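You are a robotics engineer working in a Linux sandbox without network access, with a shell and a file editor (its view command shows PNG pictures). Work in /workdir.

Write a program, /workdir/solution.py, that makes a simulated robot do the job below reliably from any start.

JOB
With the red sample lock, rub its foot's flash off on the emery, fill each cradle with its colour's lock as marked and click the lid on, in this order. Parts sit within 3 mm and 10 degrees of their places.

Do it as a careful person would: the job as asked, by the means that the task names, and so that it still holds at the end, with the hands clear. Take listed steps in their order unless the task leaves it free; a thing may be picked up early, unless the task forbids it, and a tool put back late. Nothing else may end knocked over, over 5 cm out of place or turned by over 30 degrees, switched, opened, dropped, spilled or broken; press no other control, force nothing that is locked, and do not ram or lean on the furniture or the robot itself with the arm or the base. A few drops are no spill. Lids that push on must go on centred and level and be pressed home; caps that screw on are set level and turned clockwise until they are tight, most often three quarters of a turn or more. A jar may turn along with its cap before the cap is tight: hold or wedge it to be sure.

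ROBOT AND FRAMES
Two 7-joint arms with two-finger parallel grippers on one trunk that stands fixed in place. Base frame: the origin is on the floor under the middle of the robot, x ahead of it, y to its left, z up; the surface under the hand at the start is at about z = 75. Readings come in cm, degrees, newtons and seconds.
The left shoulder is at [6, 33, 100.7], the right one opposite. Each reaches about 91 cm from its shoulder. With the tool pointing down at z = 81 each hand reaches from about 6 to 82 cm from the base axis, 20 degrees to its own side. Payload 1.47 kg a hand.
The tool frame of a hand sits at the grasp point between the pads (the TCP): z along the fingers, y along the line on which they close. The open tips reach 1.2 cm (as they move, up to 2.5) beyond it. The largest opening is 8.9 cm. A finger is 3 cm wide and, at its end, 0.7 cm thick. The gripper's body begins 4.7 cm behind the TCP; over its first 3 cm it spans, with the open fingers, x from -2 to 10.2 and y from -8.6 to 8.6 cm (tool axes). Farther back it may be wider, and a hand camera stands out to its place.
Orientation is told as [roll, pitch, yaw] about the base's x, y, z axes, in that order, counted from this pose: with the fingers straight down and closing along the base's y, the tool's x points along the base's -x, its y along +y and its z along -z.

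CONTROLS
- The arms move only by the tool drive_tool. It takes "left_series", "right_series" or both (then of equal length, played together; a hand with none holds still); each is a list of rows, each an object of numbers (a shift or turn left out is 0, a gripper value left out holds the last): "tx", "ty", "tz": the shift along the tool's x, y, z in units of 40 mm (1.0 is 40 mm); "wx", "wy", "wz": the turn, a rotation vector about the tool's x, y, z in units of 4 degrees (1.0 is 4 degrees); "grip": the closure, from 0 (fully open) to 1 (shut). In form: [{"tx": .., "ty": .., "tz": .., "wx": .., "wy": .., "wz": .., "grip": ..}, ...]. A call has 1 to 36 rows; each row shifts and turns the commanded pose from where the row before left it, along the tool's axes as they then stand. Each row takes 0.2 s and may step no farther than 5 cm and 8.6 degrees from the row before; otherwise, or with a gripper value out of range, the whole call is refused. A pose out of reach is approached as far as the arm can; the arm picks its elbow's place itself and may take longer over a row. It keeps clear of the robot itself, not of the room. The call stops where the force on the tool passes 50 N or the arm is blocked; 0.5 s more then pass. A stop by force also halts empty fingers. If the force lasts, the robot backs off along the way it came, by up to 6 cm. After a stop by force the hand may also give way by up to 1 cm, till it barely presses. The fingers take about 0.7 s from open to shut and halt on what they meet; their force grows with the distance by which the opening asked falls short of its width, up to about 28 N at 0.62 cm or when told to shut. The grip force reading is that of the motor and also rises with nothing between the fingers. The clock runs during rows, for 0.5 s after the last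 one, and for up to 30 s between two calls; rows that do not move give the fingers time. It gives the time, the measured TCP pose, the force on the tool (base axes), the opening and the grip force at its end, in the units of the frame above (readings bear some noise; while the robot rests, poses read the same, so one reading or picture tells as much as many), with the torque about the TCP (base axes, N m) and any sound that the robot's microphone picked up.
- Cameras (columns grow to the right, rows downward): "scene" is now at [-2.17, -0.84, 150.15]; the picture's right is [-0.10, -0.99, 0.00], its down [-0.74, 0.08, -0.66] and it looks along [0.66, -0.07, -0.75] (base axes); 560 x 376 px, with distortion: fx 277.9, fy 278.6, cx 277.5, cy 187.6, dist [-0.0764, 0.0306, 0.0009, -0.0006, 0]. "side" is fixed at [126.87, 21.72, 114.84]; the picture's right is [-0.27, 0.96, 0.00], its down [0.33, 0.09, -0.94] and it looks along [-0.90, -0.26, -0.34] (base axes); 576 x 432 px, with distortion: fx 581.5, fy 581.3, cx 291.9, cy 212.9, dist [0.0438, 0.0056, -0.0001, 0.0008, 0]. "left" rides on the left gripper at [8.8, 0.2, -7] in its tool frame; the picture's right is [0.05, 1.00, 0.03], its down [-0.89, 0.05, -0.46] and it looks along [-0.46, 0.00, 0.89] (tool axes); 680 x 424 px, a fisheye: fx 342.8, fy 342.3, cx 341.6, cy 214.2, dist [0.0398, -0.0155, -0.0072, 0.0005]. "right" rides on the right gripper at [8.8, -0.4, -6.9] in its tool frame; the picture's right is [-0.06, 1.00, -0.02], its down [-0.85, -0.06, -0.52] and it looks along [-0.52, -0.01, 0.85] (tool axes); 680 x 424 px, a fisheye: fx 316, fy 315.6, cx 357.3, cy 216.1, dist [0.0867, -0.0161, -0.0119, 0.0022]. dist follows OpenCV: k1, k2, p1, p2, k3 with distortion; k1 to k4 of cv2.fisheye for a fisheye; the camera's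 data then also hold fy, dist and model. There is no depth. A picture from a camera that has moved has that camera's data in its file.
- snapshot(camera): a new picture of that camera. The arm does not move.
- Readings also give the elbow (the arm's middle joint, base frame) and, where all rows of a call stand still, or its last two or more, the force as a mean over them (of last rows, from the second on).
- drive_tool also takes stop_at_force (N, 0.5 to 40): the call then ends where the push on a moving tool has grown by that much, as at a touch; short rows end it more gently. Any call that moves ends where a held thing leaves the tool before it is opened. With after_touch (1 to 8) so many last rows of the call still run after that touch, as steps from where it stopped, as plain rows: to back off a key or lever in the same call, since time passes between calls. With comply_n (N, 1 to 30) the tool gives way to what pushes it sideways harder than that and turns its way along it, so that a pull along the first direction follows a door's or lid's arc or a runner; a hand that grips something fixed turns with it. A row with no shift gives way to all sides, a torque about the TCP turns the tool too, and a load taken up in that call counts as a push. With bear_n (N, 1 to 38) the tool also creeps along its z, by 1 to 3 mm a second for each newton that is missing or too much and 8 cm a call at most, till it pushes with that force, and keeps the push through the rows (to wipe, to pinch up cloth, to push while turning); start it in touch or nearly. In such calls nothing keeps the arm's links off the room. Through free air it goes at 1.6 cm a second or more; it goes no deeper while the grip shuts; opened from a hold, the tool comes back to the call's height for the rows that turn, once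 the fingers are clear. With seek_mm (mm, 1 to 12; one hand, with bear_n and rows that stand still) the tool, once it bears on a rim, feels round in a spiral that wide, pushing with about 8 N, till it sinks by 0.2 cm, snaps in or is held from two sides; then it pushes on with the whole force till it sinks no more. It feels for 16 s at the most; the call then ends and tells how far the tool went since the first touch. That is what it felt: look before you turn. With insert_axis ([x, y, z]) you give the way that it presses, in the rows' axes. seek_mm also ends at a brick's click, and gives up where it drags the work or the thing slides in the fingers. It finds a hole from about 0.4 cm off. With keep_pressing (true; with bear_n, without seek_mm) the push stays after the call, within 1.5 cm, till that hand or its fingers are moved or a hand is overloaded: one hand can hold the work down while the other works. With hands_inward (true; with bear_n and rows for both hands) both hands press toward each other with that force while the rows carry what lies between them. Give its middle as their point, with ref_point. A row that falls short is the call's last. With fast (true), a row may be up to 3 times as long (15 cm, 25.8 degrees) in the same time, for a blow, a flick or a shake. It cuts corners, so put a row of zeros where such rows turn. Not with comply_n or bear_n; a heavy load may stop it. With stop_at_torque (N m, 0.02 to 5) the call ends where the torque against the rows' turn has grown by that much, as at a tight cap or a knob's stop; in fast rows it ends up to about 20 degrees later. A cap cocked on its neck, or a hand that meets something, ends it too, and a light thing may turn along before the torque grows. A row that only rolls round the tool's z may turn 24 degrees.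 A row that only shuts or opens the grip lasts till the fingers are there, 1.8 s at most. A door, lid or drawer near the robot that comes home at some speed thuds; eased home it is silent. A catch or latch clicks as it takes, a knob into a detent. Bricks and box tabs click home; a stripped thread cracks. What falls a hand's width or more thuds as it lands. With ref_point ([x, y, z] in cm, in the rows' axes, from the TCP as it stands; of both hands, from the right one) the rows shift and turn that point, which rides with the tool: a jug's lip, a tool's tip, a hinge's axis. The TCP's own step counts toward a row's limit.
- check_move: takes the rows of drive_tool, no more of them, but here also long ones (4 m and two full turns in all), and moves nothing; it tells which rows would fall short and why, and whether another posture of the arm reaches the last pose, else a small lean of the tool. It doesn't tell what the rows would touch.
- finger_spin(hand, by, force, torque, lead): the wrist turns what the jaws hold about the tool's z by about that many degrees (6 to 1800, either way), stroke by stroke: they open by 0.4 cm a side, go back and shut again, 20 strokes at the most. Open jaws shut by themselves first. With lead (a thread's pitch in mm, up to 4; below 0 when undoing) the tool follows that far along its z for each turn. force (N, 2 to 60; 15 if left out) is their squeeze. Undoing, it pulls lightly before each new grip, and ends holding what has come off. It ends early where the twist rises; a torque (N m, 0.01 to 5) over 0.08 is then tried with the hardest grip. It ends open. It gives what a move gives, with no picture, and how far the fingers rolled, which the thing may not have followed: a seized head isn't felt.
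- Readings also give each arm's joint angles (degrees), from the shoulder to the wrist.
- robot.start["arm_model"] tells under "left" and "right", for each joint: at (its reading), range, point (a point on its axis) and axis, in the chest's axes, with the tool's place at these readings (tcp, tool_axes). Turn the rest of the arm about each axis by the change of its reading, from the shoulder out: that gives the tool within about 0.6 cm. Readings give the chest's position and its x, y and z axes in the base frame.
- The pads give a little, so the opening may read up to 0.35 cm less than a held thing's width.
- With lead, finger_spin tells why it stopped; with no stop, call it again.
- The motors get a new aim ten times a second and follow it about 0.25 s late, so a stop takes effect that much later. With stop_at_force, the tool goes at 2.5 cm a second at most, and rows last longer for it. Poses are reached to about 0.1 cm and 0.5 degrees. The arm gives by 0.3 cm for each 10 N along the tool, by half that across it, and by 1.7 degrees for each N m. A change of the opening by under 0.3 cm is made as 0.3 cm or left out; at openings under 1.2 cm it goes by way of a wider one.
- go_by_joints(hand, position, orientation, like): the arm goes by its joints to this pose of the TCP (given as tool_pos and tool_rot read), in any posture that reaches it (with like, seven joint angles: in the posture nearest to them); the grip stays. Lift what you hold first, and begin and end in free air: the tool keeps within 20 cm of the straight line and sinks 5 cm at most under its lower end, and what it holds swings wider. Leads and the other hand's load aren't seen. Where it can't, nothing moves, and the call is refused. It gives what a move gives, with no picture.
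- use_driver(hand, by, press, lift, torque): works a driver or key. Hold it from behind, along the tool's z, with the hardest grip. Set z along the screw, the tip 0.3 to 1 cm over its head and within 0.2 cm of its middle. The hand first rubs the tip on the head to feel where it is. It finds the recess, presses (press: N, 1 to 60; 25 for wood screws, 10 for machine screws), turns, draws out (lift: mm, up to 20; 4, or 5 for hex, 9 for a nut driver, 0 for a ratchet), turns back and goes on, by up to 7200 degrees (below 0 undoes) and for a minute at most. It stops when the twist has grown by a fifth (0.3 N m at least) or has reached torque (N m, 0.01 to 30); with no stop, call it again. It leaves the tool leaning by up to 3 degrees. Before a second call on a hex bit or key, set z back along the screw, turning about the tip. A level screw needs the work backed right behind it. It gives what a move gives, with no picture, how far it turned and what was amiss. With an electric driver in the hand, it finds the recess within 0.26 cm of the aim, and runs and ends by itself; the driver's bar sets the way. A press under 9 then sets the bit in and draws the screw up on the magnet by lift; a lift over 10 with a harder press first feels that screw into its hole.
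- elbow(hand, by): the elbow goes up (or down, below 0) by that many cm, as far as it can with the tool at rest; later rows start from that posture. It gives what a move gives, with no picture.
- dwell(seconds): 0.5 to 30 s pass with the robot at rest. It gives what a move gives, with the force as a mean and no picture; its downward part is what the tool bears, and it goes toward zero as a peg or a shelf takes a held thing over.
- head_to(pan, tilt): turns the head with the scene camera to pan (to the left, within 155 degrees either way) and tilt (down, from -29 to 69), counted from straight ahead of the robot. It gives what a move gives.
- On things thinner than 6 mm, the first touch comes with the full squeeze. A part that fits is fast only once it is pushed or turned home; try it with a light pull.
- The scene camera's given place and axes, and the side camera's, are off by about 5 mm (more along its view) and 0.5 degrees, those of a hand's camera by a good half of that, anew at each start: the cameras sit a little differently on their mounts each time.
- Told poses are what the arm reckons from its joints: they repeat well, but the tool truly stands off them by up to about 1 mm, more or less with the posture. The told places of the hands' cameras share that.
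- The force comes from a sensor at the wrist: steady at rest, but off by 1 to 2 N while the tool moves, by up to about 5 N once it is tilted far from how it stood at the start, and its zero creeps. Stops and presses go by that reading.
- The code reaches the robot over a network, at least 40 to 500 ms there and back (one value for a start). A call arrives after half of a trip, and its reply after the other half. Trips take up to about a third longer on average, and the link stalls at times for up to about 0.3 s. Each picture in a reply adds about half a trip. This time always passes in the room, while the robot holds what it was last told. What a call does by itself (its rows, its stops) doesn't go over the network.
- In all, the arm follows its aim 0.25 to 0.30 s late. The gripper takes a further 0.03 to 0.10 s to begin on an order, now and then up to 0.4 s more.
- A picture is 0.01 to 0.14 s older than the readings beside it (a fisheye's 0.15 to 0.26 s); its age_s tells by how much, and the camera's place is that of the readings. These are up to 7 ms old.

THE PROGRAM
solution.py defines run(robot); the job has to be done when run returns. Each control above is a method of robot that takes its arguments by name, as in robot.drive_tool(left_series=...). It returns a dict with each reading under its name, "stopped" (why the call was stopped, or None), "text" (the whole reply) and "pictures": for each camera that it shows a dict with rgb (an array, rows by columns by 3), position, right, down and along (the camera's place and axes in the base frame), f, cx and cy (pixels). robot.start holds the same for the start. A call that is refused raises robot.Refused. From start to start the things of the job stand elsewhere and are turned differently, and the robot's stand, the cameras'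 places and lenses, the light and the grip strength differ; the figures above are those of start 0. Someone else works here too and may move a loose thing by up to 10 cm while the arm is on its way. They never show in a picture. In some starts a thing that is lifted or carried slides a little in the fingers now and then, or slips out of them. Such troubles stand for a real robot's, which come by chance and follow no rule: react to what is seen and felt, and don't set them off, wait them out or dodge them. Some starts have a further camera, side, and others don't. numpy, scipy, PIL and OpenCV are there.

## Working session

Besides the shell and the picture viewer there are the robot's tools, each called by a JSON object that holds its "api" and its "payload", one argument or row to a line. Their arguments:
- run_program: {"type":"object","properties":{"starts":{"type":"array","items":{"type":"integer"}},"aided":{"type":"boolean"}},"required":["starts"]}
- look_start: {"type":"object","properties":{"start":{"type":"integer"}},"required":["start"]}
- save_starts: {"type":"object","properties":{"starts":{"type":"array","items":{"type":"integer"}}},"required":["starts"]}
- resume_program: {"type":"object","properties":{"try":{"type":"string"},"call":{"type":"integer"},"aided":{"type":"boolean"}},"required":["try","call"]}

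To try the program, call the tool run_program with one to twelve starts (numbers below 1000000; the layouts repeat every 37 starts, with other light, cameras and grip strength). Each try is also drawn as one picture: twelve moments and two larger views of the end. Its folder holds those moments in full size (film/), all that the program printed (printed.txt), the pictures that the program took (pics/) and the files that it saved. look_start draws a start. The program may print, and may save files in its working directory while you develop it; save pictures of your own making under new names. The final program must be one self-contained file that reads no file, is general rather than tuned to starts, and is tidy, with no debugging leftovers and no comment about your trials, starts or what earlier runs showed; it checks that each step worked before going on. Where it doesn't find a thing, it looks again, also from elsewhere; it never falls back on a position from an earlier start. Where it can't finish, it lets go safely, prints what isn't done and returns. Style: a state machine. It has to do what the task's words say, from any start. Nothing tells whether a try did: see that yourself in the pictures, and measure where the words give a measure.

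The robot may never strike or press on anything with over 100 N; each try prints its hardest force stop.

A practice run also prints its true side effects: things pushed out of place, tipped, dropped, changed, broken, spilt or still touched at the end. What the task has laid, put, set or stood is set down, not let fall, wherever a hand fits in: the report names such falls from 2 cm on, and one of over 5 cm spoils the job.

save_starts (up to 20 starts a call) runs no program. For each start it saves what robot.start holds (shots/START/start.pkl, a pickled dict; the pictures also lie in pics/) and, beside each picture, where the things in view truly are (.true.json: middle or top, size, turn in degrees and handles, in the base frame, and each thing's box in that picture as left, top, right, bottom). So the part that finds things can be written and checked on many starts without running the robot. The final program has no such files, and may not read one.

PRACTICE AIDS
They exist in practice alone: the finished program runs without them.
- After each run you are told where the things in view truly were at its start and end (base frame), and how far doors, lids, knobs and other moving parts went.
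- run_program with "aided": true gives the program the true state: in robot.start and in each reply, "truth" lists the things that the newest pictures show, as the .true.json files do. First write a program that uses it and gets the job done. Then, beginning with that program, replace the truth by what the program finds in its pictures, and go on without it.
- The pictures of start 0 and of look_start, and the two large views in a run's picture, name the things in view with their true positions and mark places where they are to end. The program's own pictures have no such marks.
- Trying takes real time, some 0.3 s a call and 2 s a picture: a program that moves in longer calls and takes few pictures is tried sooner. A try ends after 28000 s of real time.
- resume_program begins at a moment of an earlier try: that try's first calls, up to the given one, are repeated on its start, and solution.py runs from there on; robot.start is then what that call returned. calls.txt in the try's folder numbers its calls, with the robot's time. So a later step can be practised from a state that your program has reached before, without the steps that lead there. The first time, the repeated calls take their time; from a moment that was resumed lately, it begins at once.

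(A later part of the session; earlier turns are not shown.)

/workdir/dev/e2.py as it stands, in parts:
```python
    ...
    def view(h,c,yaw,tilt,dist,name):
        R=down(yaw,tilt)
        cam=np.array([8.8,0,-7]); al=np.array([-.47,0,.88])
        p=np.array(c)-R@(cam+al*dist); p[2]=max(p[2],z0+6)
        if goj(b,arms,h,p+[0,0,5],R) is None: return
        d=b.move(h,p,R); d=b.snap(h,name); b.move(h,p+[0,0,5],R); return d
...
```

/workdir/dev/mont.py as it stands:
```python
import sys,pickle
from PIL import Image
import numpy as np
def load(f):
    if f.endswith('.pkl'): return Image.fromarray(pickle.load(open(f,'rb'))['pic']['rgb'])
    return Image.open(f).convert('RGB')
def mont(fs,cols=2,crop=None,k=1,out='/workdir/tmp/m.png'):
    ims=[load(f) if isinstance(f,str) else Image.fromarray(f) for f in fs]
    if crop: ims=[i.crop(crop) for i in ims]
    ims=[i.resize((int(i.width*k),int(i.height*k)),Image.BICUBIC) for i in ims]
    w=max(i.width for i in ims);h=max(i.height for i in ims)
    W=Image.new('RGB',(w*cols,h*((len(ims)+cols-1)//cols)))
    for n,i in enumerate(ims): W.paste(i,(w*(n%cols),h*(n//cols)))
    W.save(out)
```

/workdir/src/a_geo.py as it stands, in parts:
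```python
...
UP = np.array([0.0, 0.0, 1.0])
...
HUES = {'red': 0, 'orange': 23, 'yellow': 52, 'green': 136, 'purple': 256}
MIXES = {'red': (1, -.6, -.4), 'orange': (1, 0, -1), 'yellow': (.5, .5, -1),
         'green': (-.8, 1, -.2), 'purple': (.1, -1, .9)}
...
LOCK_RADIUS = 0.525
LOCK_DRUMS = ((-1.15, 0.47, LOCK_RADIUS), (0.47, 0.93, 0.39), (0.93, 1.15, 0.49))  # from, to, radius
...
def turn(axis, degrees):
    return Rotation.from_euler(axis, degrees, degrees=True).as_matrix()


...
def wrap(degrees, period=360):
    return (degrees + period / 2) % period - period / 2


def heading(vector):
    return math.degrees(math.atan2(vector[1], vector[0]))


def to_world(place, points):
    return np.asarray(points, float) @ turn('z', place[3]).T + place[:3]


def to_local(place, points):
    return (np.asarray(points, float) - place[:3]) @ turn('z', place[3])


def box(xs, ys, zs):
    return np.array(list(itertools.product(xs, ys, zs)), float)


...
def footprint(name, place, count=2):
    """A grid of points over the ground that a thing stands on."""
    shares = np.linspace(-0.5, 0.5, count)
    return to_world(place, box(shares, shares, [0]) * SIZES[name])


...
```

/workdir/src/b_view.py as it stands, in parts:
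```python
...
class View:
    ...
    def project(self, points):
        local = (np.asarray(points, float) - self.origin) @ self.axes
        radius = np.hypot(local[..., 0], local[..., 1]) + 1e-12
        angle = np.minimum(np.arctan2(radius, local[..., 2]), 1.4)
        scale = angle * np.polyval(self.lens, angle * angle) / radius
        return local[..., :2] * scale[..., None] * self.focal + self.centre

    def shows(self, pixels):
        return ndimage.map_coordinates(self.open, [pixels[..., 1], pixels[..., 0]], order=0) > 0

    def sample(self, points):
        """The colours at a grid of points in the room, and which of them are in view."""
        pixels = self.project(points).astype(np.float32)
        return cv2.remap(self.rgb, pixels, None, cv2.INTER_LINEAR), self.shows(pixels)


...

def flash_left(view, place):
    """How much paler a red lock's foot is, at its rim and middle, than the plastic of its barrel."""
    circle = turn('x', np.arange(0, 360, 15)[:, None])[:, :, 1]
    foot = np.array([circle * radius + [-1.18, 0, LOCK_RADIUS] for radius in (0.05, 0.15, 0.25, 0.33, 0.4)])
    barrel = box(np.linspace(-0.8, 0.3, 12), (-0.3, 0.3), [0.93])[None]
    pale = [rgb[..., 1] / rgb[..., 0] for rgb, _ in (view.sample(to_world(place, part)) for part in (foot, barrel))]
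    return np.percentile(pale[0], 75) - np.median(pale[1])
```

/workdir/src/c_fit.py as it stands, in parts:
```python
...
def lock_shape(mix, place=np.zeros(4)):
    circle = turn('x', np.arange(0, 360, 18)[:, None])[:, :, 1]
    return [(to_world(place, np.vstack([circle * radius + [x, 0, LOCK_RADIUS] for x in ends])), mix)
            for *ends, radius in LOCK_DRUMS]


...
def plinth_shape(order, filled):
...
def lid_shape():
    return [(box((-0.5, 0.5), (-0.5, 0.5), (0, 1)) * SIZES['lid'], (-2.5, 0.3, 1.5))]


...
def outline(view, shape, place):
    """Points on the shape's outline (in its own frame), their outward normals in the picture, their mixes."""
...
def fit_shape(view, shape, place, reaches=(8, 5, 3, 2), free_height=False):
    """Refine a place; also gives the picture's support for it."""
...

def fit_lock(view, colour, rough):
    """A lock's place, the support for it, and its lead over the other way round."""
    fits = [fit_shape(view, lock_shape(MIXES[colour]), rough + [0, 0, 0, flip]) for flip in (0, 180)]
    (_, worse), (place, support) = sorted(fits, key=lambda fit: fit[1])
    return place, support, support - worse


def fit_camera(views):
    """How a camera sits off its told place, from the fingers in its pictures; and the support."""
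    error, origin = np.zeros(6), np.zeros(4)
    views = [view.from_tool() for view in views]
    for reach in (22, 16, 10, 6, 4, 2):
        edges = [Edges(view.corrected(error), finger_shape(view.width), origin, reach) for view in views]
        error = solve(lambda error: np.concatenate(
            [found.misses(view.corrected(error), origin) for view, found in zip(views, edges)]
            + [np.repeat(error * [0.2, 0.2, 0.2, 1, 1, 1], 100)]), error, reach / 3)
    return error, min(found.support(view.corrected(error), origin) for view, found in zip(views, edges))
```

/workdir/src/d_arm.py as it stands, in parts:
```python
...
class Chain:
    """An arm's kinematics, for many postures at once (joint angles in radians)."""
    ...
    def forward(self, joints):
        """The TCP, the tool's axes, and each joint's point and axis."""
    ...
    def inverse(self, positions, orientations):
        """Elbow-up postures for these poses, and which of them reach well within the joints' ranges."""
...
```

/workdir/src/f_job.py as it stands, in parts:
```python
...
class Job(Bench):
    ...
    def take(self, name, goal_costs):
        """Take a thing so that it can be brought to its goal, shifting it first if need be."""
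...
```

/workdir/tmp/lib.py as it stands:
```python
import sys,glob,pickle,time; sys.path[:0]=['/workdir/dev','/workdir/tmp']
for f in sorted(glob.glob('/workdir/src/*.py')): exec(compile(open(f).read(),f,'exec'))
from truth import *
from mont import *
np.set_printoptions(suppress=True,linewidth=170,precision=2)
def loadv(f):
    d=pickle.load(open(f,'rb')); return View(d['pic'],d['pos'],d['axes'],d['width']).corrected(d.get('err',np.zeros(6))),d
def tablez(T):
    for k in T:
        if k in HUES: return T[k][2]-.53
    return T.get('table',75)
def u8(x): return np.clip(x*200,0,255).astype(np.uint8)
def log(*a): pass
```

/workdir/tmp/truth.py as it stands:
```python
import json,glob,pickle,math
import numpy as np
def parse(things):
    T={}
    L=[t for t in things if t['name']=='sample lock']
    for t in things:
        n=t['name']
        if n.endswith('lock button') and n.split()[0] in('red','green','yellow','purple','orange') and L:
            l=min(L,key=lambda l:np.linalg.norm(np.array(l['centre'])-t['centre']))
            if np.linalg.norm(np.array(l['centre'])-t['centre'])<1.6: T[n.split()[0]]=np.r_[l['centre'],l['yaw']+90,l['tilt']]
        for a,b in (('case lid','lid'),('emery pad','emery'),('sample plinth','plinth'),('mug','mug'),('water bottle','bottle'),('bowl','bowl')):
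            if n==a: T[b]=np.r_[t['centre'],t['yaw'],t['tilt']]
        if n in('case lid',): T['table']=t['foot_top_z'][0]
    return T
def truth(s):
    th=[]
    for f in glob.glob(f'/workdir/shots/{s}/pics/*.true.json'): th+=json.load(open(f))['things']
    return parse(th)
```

View /workdir/tmp/m.png

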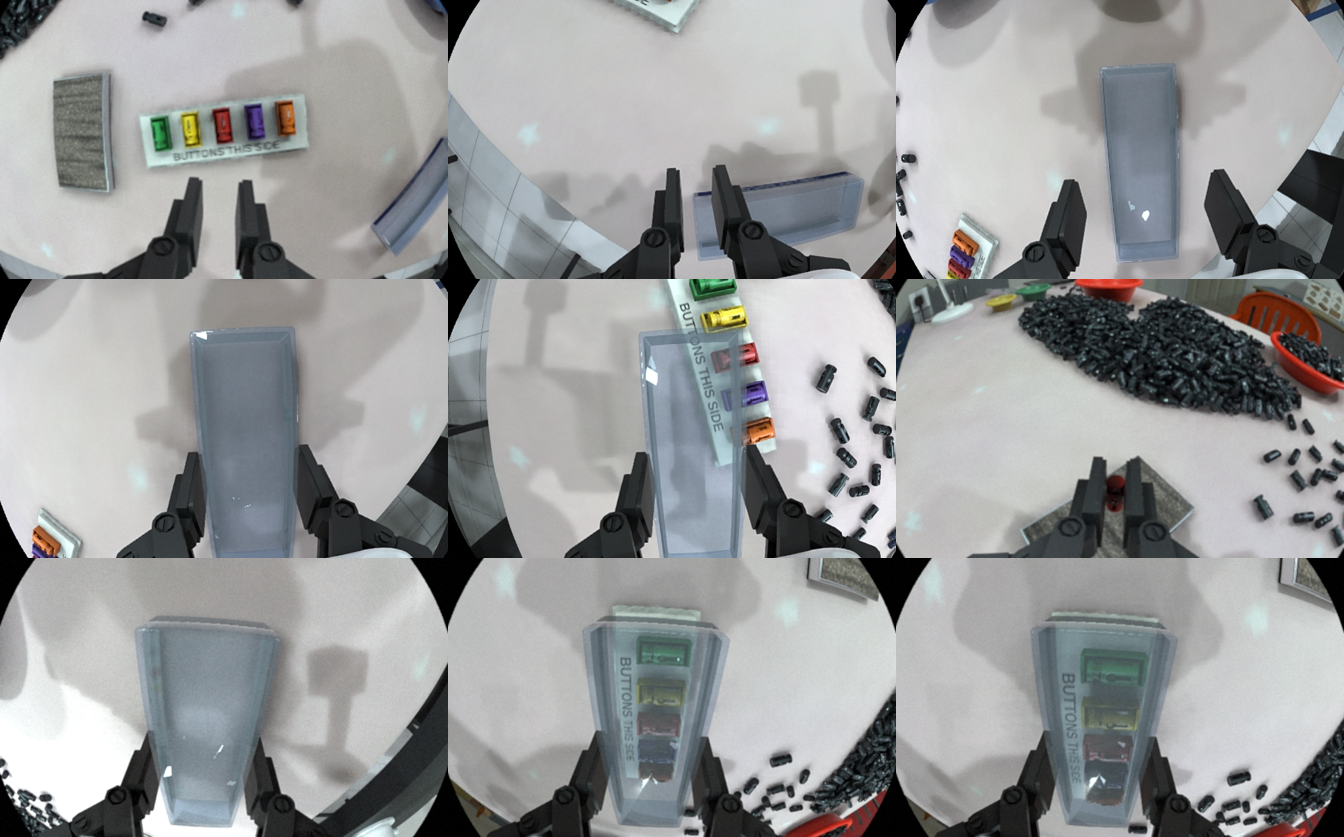

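```bash
cd /workdir && cat > tmp/t2.py <<'E'
exec(open('tmp/lib.py').read())
st=pickle.load(open('shots/0/start.pkl','rb'))
ch=Chain(st,'right')
_,a=loadv('runs/017_start0/068_pick-take.pkl'); _,b=loadv(glob.glob('runs/017_start0/069*')[0])
qa=ch.inverse((a['pos']+UP*4)[None],a['axes'][None])[0][0]; qb=ch.inverse(b['pos'][None],b['axes'][None])[0][0]
print(np.degrees(qa),np.degrees(qb))
path=np.linspace(qa,qb,15)
tcp,tool,_,_=ch.forward(path)
name,off,ax=b['held']
c=(box((-8,8),(-2.7,2.7),[0])-off)@ax
for p,R in zip(tcp,tool):
    w=c@R.T+p
    print(w.mean(0), w[:,2]-75.05)
ims=[]
for f in ['017_start0/012','017_start0/025','017_start4/014','017_start4/020']:
    v,d=loadv(glob.glob('runs/'+f+'*')[0]); p=v.project(d['places']['red'][:3]+UP*.5).astype(int)
    ims.append(u8(v.rgb[p[1]-40:p[1]+40,p[0]-40:p[0]+40]*1.4))
for f in ['017_start0/022','017_start0/023','017_start4/017','017_start4/018']:
    v,d=loadv(glob.glob('runs/'+f+'*')[0]); p=v.project(d['pos']+d['axes'][:,2]*2).astype(int)
    ims.append(u8(v.rgb[p[1]-25:p[1]+55,p[0]-40:p[0]+40]*1.6))
mont(ims,cols=4,k=4)
E
python3 tmp/t2.py
```

```text
[ 28.02  24.14   0.   109.69 -22.97  58.27 130.66] [ 20.5   56.83   0.    62.55  17.52  43.77 -44.94]
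[ 53.3  -16.03  79.1 ] [4.01 4.   4.1  4.09]
[ 54.7  -14.58  78.78] [3.08 3.39 4.08 4.38]
[ 56.14 -13.19  78.51] [2.21 2.71 4.2  4.7 ]
[ 57.62 -11.86  78.27] [1.44 2.01 4.43 5.  ]
[ 59.16 -10.61  78.07] [0.82 1.36 4.69 5.22]
[60.73 -9.43 77.91] [0.37 0.79 4.93 5.35]
[62.35 -8.34 77.78] [0.12 0.34 5.12 5.35]
[64.01 -7.33 77.69] [0.06 0.06 5.22 5.22]
[65.69 -6.4  77.63] [ 0.19 -0.03  5.19  4.97]
[67.4  -5.56 77.6 ] [0.48 0.07 5.04 4.63]
[69.13 -4.81 77.61] [0.9  0.36 4.76 4.22]
[70.88 -4.14 77.65] [1.4  0.82 4.38 3.81]
[72.62 -3.57 77.74] [1.94 1.44 3.94 3.43]
[74.36 -3.08 77.86] [2.46 2.15 3.46 3.15]
[76.09 -2.68 78.02] [2.93 2.92 3.02 3.01]
```

View /workdir/tmp/m.png

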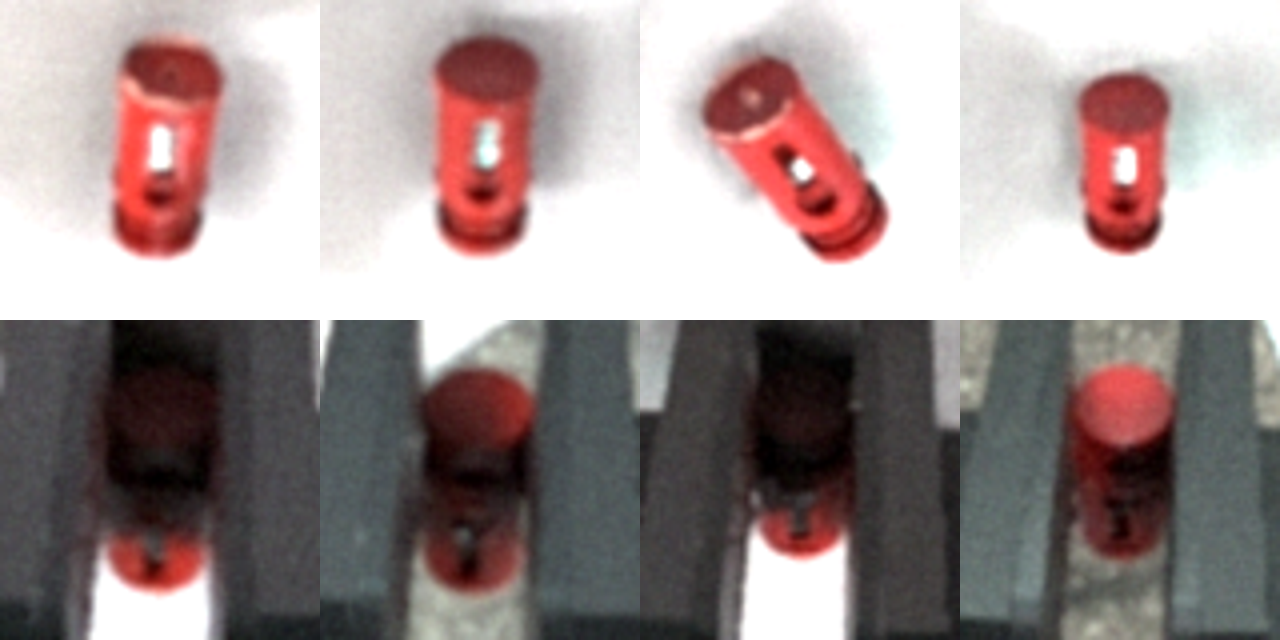

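```bash
cd /workdir && cat shots/*/pics/*.true.json | grep -o '"name": "[^"]*"' | sort | uniq -c | sort -rn | head -40; cat > tmp/t3.py <<'E'
exec(open('tmp/lib.py').read())
ims=[]
for f in ['017_start0/007','017_start0/011','017_start0/013','017_start0/024','017_start4/013','017_start4/015','017_start4/019','017_start4/031']:
    v,d=loadv(glob.glob('runs/'+f+'*')[0]); c='yellow' if f.endswith('031') else 'red'; T=d['truth'][c]
    pl=np.r_[T[:2],d['table'],T[3]]
    pl,s=fit_shape(v,lock_shape(MIXES[c]),pl)
    p=v.project(pl[:3]+UP*.5).astype(int)
    im=cv2.resize(u8(v.rgb[p[1]-45:p[1]+45,p[0]-45:p[0]+45]*1.1),None,fx=4,fy=4,interpolation=cv2.INTER_CUBIC)
    pts,_,_=outline(v,lock_shape(MIXES[c]),pl)
    for q in v.project(to_world(pl,pts)): cv2.circle(im,tuple(((q-p+45.5)*4).astype(int).tolist()),1,(0,0,255),-1)
    ims.append(im); print(f,s,pl,T,to_local(pl,v.origin))
mont(ims,cols=4)
E
python3 tmp/t3.py
```

```text
    500 "name": "sample lock"
    100 "name": "mug"
    100 "name": "case lid"
     96 "name": "lid"
     92 "name": "yellow lock button"
     92 "name": "sample plinth"
     92 "name": "green lock button"
     84 "name": "purple lock button"
     84 "name": "orange lock button"
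     80 "name": "red lock button"
     60 "name": "water bottle"
     60 "name": "bowl"
     40 "name": "emery pad"
     40 "name": "cord lock"
     32 "name": "cord lock button"
     12 "name": "springless cord lock"
017_start0/007 0.47000989371525437 [73.08 15.53 75.15 27.96] [72.7 15.4 75.5 28.  90. ] [ 0.94 -0.81 13.65]
017_start0/011 0.569451858434615 [72.99 15.51 75.15 27.71] [72.7 15.4 75.5 28.  90. ] [-0.82 -0.96 13.62]
017_start0/013 0.4864239646968644 [73.05 15.53 75.15 28.03] [72.7 15.4 75.5 28.  90. ] [ 0.36 -1.13 13.65]
017_start0/024 0.3443592769254664 [56.5  -4.32 75.15 -0.32] [56.7 -4.3 75.5  0.  90. ] [ 1.13 -0.1  13.65]
017_start4/013 0.6085430920763656 [54.53 45.67 75.85 35.59] [54.3 45.6 76.4 35.  90. ] [ 1.45  1.94 13.04]
017_start4/015 0.4900178410208124 [54.58 45.69 75.85 35.81] [54.3 45.6 76.4 35.  90. ] [-1.46  1.96 13.13]
017_start4/019 0.8169719022016967 [54.95 46.05 75.85 34.82] [54.7 45.9 76.4 35.  90. ] [ 1.65  0.76 13.16]
017_start4/031 0.7075505763745443 [ 46.2   18.18  75.85 -70.56] [ 46.1  18.5  76.4 -70.   90. ] [ 0.79 -2.23 13.14]
```

View /workdir/tmp/m.png

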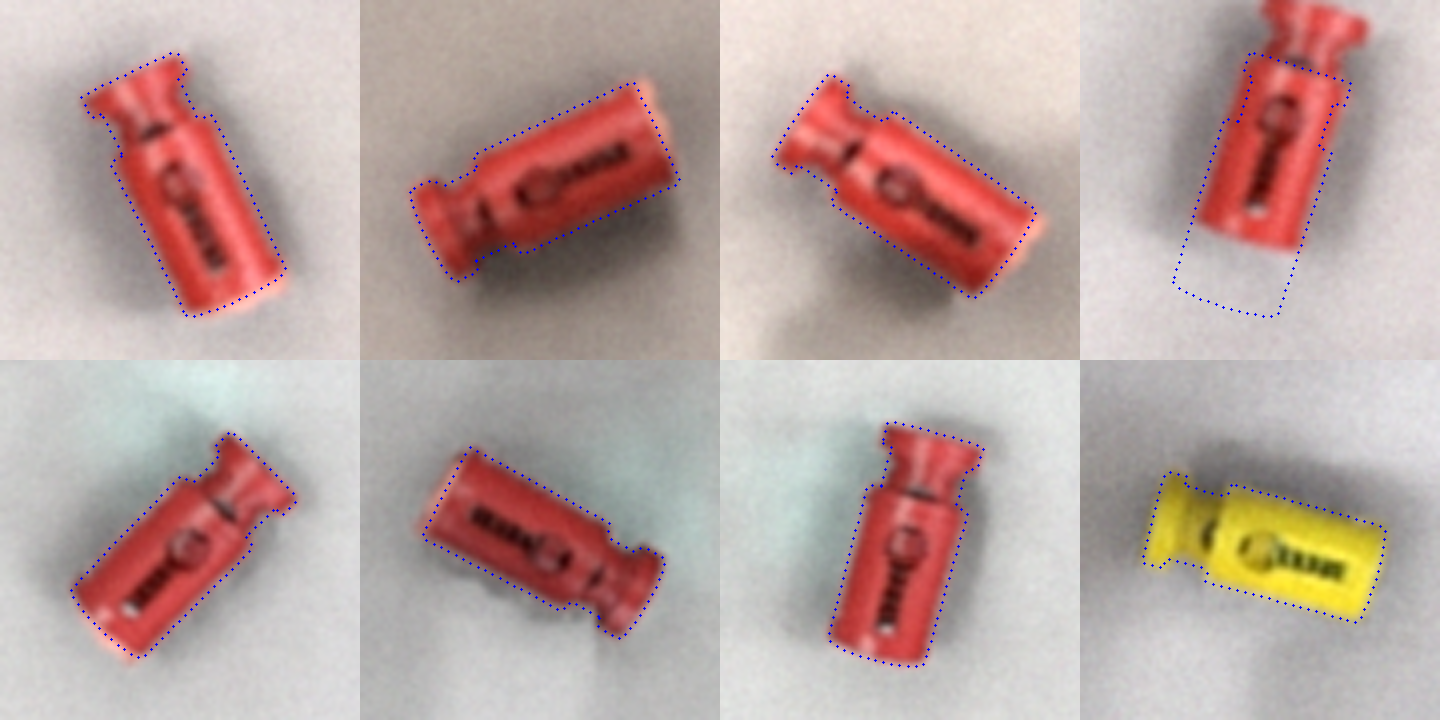

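```bash
cd /workdir && python3 - <<'E'
import re
s=open('src/b_view.py').read()
i=s.index('def flash_left')
s=s[:i]+'''def necking(view, place):
    """How much slimmer a lock is ahead of its middle than behind: positive if its button is ahead."""
    xs, ys = np.meshgrid([-0.75, -0.65, -0.55, 0.55, 0.65, 0.75], np.arange(-0.8, 0.81, 0.02))
    rgb, _ = view.sample(to_world(place, np.dstack([xs, ys, np.full_like(xs, LOCK_RADIUS)])))
    saturation = np.ptp(rgb, axis=2) / (rgb.max(2) + 0.02)
    ground, body = np.median(saturation[np.abs(ys) > 0.7]), np.median(saturation[np.abs(ys) < 0.3])
    widths = np.clip(2 * (saturation - ground) / max(body - ground, 0.05) - 0.5, 0, 1)
    widths = np.where(np.abs(ys) < 0.25, 1, widths).sum(0) * 0.02
    return widths[:3].mean() - widths[3:].mean()


def flash_left(view, place):
    """How far a pale ring stands out where the red lock's foot meets its barrel, seen from behind."""
    arc = turn('x', np.arange(-60, 61, 6)[:, None])[:, :, 2]
    over_rim = np.arange(-0.25, 0.21, 0.025)
    points = arc[:, None] * (LOCK_RADIUS + np.minimum(over_rim, 0))[:, None] + UP * LOCK_RADIUS
    points[..., 0] = LOCK_DRUMS[0][0] + np.maximum(over_rim, 0)
    rgb, _ = view.sample(to_world(place, points))
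    pale = ndimage.gaussian_filter(rgb[..., 1], 1) / np.median(rgb[:, -1, 0])
    valleys = np.maximum(np.minimum.accumulate(pale, 1), np.minimum.accumulate(pale[:, ::-1], 1)[:, ::-1])
    return np.percentile((pale - valleys).max(1), 70)


'''
open('src/b_view.py','w').write(s)
s=open('src/c_fit.py').read()
i=s.index('def fit_lock'); j=s.index('def fit_camera')
s=s[:i]+'''def fit_lock(view, colour, rough):
    """A lock's place, the right way round, and the support for it."""
    shape = lock_shape(MIXES[colour])
    place, _ = fit_shape(view, shape, rough, (8, 5))
    return fit_shape(view, shape, place + [0, 0, 0, 180 * (necking(view, place) < 0)])


'''+s[j:]
open('src/c_fit.py','w').write(s)
E
cat > tmp/t4.py <<'E'
exec(open('tmp/lib.py').read())
for f in ['017_start0/012','017_start0/025','017_start4/014','017_start4/020']:
    v,d=loadv(glob.glob('runs/'+f+'*')[0]); pl,s=fit_shape(v,lock_shape(MIXES['red']),d['places']['red']); print(f,flash_left(v,pl))
res={c:[] for c in HUES}
for f in sorted(glob.glob('runs/01[567]_*/*.pkl')):
    d=pickle.load(open(f,'rb'))
    if 'pic' not in d: continue
    o=np.array(d['pic']['position'])
    for c in HUES:
        T=d['truth'].get(c)
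        if T is None or o[2]-T[2]>17 or np.linalg.norm((o-T[:3])[:2])>6 or c in d.get('filled',[]) or d.get('held'): continue
        v,d=loadv(f)
        pl=np.r_[T[:2],T[2]-.5,T[3]]; pl[:3]=to_world(pl,[.32,0,0])
        if not v.shows(v.project(footprint(c,pl))).all(): continue
        p,s=fit_lock(v,c,pl+[0,0,0,180])
        res[c].append((round(float(necking(v,p))*(1 if abs(wrap(p[3]-pl[3]))<30 else -1),2),round(float(s),2)))
for c in res: print(c,sorted(res[c]))
for f in ['017_start4/049','017_start4/050','017_start4/051','017_start0/068','017_start0/069']:
    v,d=loadv(glob.glob('runs/'+f+'*')[0]); T=d['truth']
    _,off,ax=d['held']; R=d['axes']@ax.T; lid=np.r_[d['pos']-R@off,heading(R[:,0])]
    print(f,'truth',T.get('lid'),T.get('plinth'))
    print('  lid',lid,*fit_shape(v,lid_shape(),lid))
    print('  pl',d['places']['plinth'],*fit_shape(v,plinth_shape(['green','yellow','red','purple','orange'],list(HUES)),d['places']['plinth']))
E
python3 tmp/t4.py
```

```text
017_start0/012 0.23442963
017_start0/025 0.001328975
017_start4/014 0.23739102
017_start4/020 0.005343169
red [(0.01, 0.64), (0.17, 0.68), (0.18, 0.7), (0.21, 0.68), (0.23, 0.16), (0.23, 0.51), (0.24, 0.49), (0.25, 0.53), (0.25, 0.54), (0.25, 0.66), (0.25, 0.66), (0.25, 0.74), (0.26, 0.47), (0.27, 0.53), (0.27, 0.83), (0.28, 0.42), (0.28, 0.46), (0.28, 0.46), (0.28, 0.88), (0.29, 0.57), (0.3, 0.45), (0.3, 0.55), (0.3, 0.65), (0.31, 0.52), (0.33, 0.71), (0.33, 0.79)]
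orange [(-0.52, 0.33), (-0.41, 0.27), (0.02, 0.42), (0.12, 0.81), (0.14, 0.82), (0.19, 0.67), (0.2, 0.67), (0.2, 0.74), (0.21, 0.86), (0.22, 0.65), (0.23, 0.7), (0.24, 0.59), (0.25, 0.74), (0.26, 0.6), (0.26, 0.77), (0.27, 0.73)]
yellow [(0.15, 0.7), (0.19, 0.6), (0.2, 0.84), (0.21, 0.68), (0.21, 0.72), (0.22, 0.67), (0.24, 0.46), (0.25, 0.62), (0.25, 0.72), (0.26, 0.84), (0.26, 0.89), (0.28, 0.71), (0.29, 0.88), (0.44, 0.2)]
green [(-0.0, 0.11), (0.17, 0.58), (0.23, 0.81), (0.24, 0.47), (0.26, 0.72), (0.26, 0.73), (0.26, 0.81), (0.27, 0.65), (0.27, 0.76), (0.27, 0.81), (0.27, 0.85), (0.28, 0.7), (0.3, 0.63), (0.3, 0.65), (0.32, 0.56), (0.32, 0.75), (0.32, 0.85), (0.36, 0.8)]
purple [(0.16, 0.82), (0.17, 0.81), (0.19, 0.72), (0.2, 0.82), (0.21, 0.61), (0.21, 0.85), (0.23, 0.58), (0.24, 0.6), (0.24, 0.71), (0.25, 0.58), (0.25, 0.66), (0.25, 0.67), (0.25, 0.75), (0.25, 0.82), (0.26, 0.66), (0.26, 0.74), (0.26, 0.75), (0.28, 0.47), (0.29, 0.75), (0.31, 0.53)]
017_start4/049 truth [ 52.7   9.4  77.2 102.    0. ] [ 55.5  34.3  76.8 -42.    0. ]
  lid [ 52.67   9.42  75.87 102.1 ] [ 52.67   9.39  75.87 101.8 ] 0.6145215748115814
  pl [ 55.59  34.31  75.78 -42.12] [ 55.59  34.31  75.78 -42.12] 0.0
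017_start4/050 truth [ 55.8  34.3  80.3 -42.    0. ] [ 55.5  34.3  76.8 -42.    0. ]
  lid [ 55.72  34.32  78.96 -42.2 ] [ 55.74  34.29  78.96 -42.09] 0.5389262944067981
  pl [ 55.59  34.31  75.78 -42.12] [ 55.55  34.24  75.78 -42.16] 0.033386760109276596
017_start4/051 truth [ 55.7  34.3  78.  -42.    0. ] [ 55.5  34.3  76.8 -42.    0. ]
  lid [ 55.62  34.26  76.67 -42.2 ] [ 55.62  34.28  76.67 -42.35] 0.536725355121989
  pl [ 55.59  34.31  75.78 -42.12] [ 55.56  34.21  75.78 -42.18] 0.04673597337338514
017_start0/068 truth [ 53.3 -15.9  76.3 -88.    0. ] [  75.9   -2.7   75.9 -125.     0. ]
  lid [ 53.3  -16.03  75.1   91.64] [ 53.32 -15.91  75.1   91.37] 0.583755664294332
  pl [  76.02   -2.67   75.   -125.28] [  75.98   -2.71   75.   -125.37] 0.0
017_start0/069 truth [76.1 -2.8 79.2 54.   1. ] [  82.2    1.2   75.9 -113.     0. ]
  lid [  76.09   -2.68   78.02 -125.46] [  76.04   -2.79   78.02 -126.01] 0.4443676220889687
  pl [  76.02   -2.67   75.   -125.28] [  76.99   -3.33   75.   -110.52] 9.311513172413112e-06
```

```bash
cd /workdir && cat > tmp/t5.py <<'E'
exec(open('tmp/lib.py').read())
ims=[]
for f in ['017_start4/0%d'%n for n in (23,24,28,29,33,34,38,39,43,44)]+['017_start0/0%d'%n for n in (31,32,36,37,44,45,52,53,60,61)]:
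    v,d=loadv(glob.glob('runs/'+f+'*')[0]); c,off,ax=d['held']
    R=d['axes']@ax.T; o=d['pos']-R@off
    p=v.project(o+R@(UP*.5)).astype(int)
    im=cv2.resize(u8(v.rgb[p[1]-55:p[1]+55,p[0]-35:p[0]+35]**.6*1.2),None,fx=2,fy=2,interpolation=cv2.INTER_CUBIC)
    for x in (-1.15,1.15):
        for q in v.project((turn('x',np.arange(0,360,30)[:,None])[:,:,1]*.5+[x,0,.525])@R.T+o): cv2.circle(im,tuple(((q-p+[35.5,55.5])*2).astype(int).tolist()),1,(0,255,255),-1)
    ims.append(im)
mont(ims,cols=10)
E
python3 tmp/t5.py
```

```text
(no output)
```

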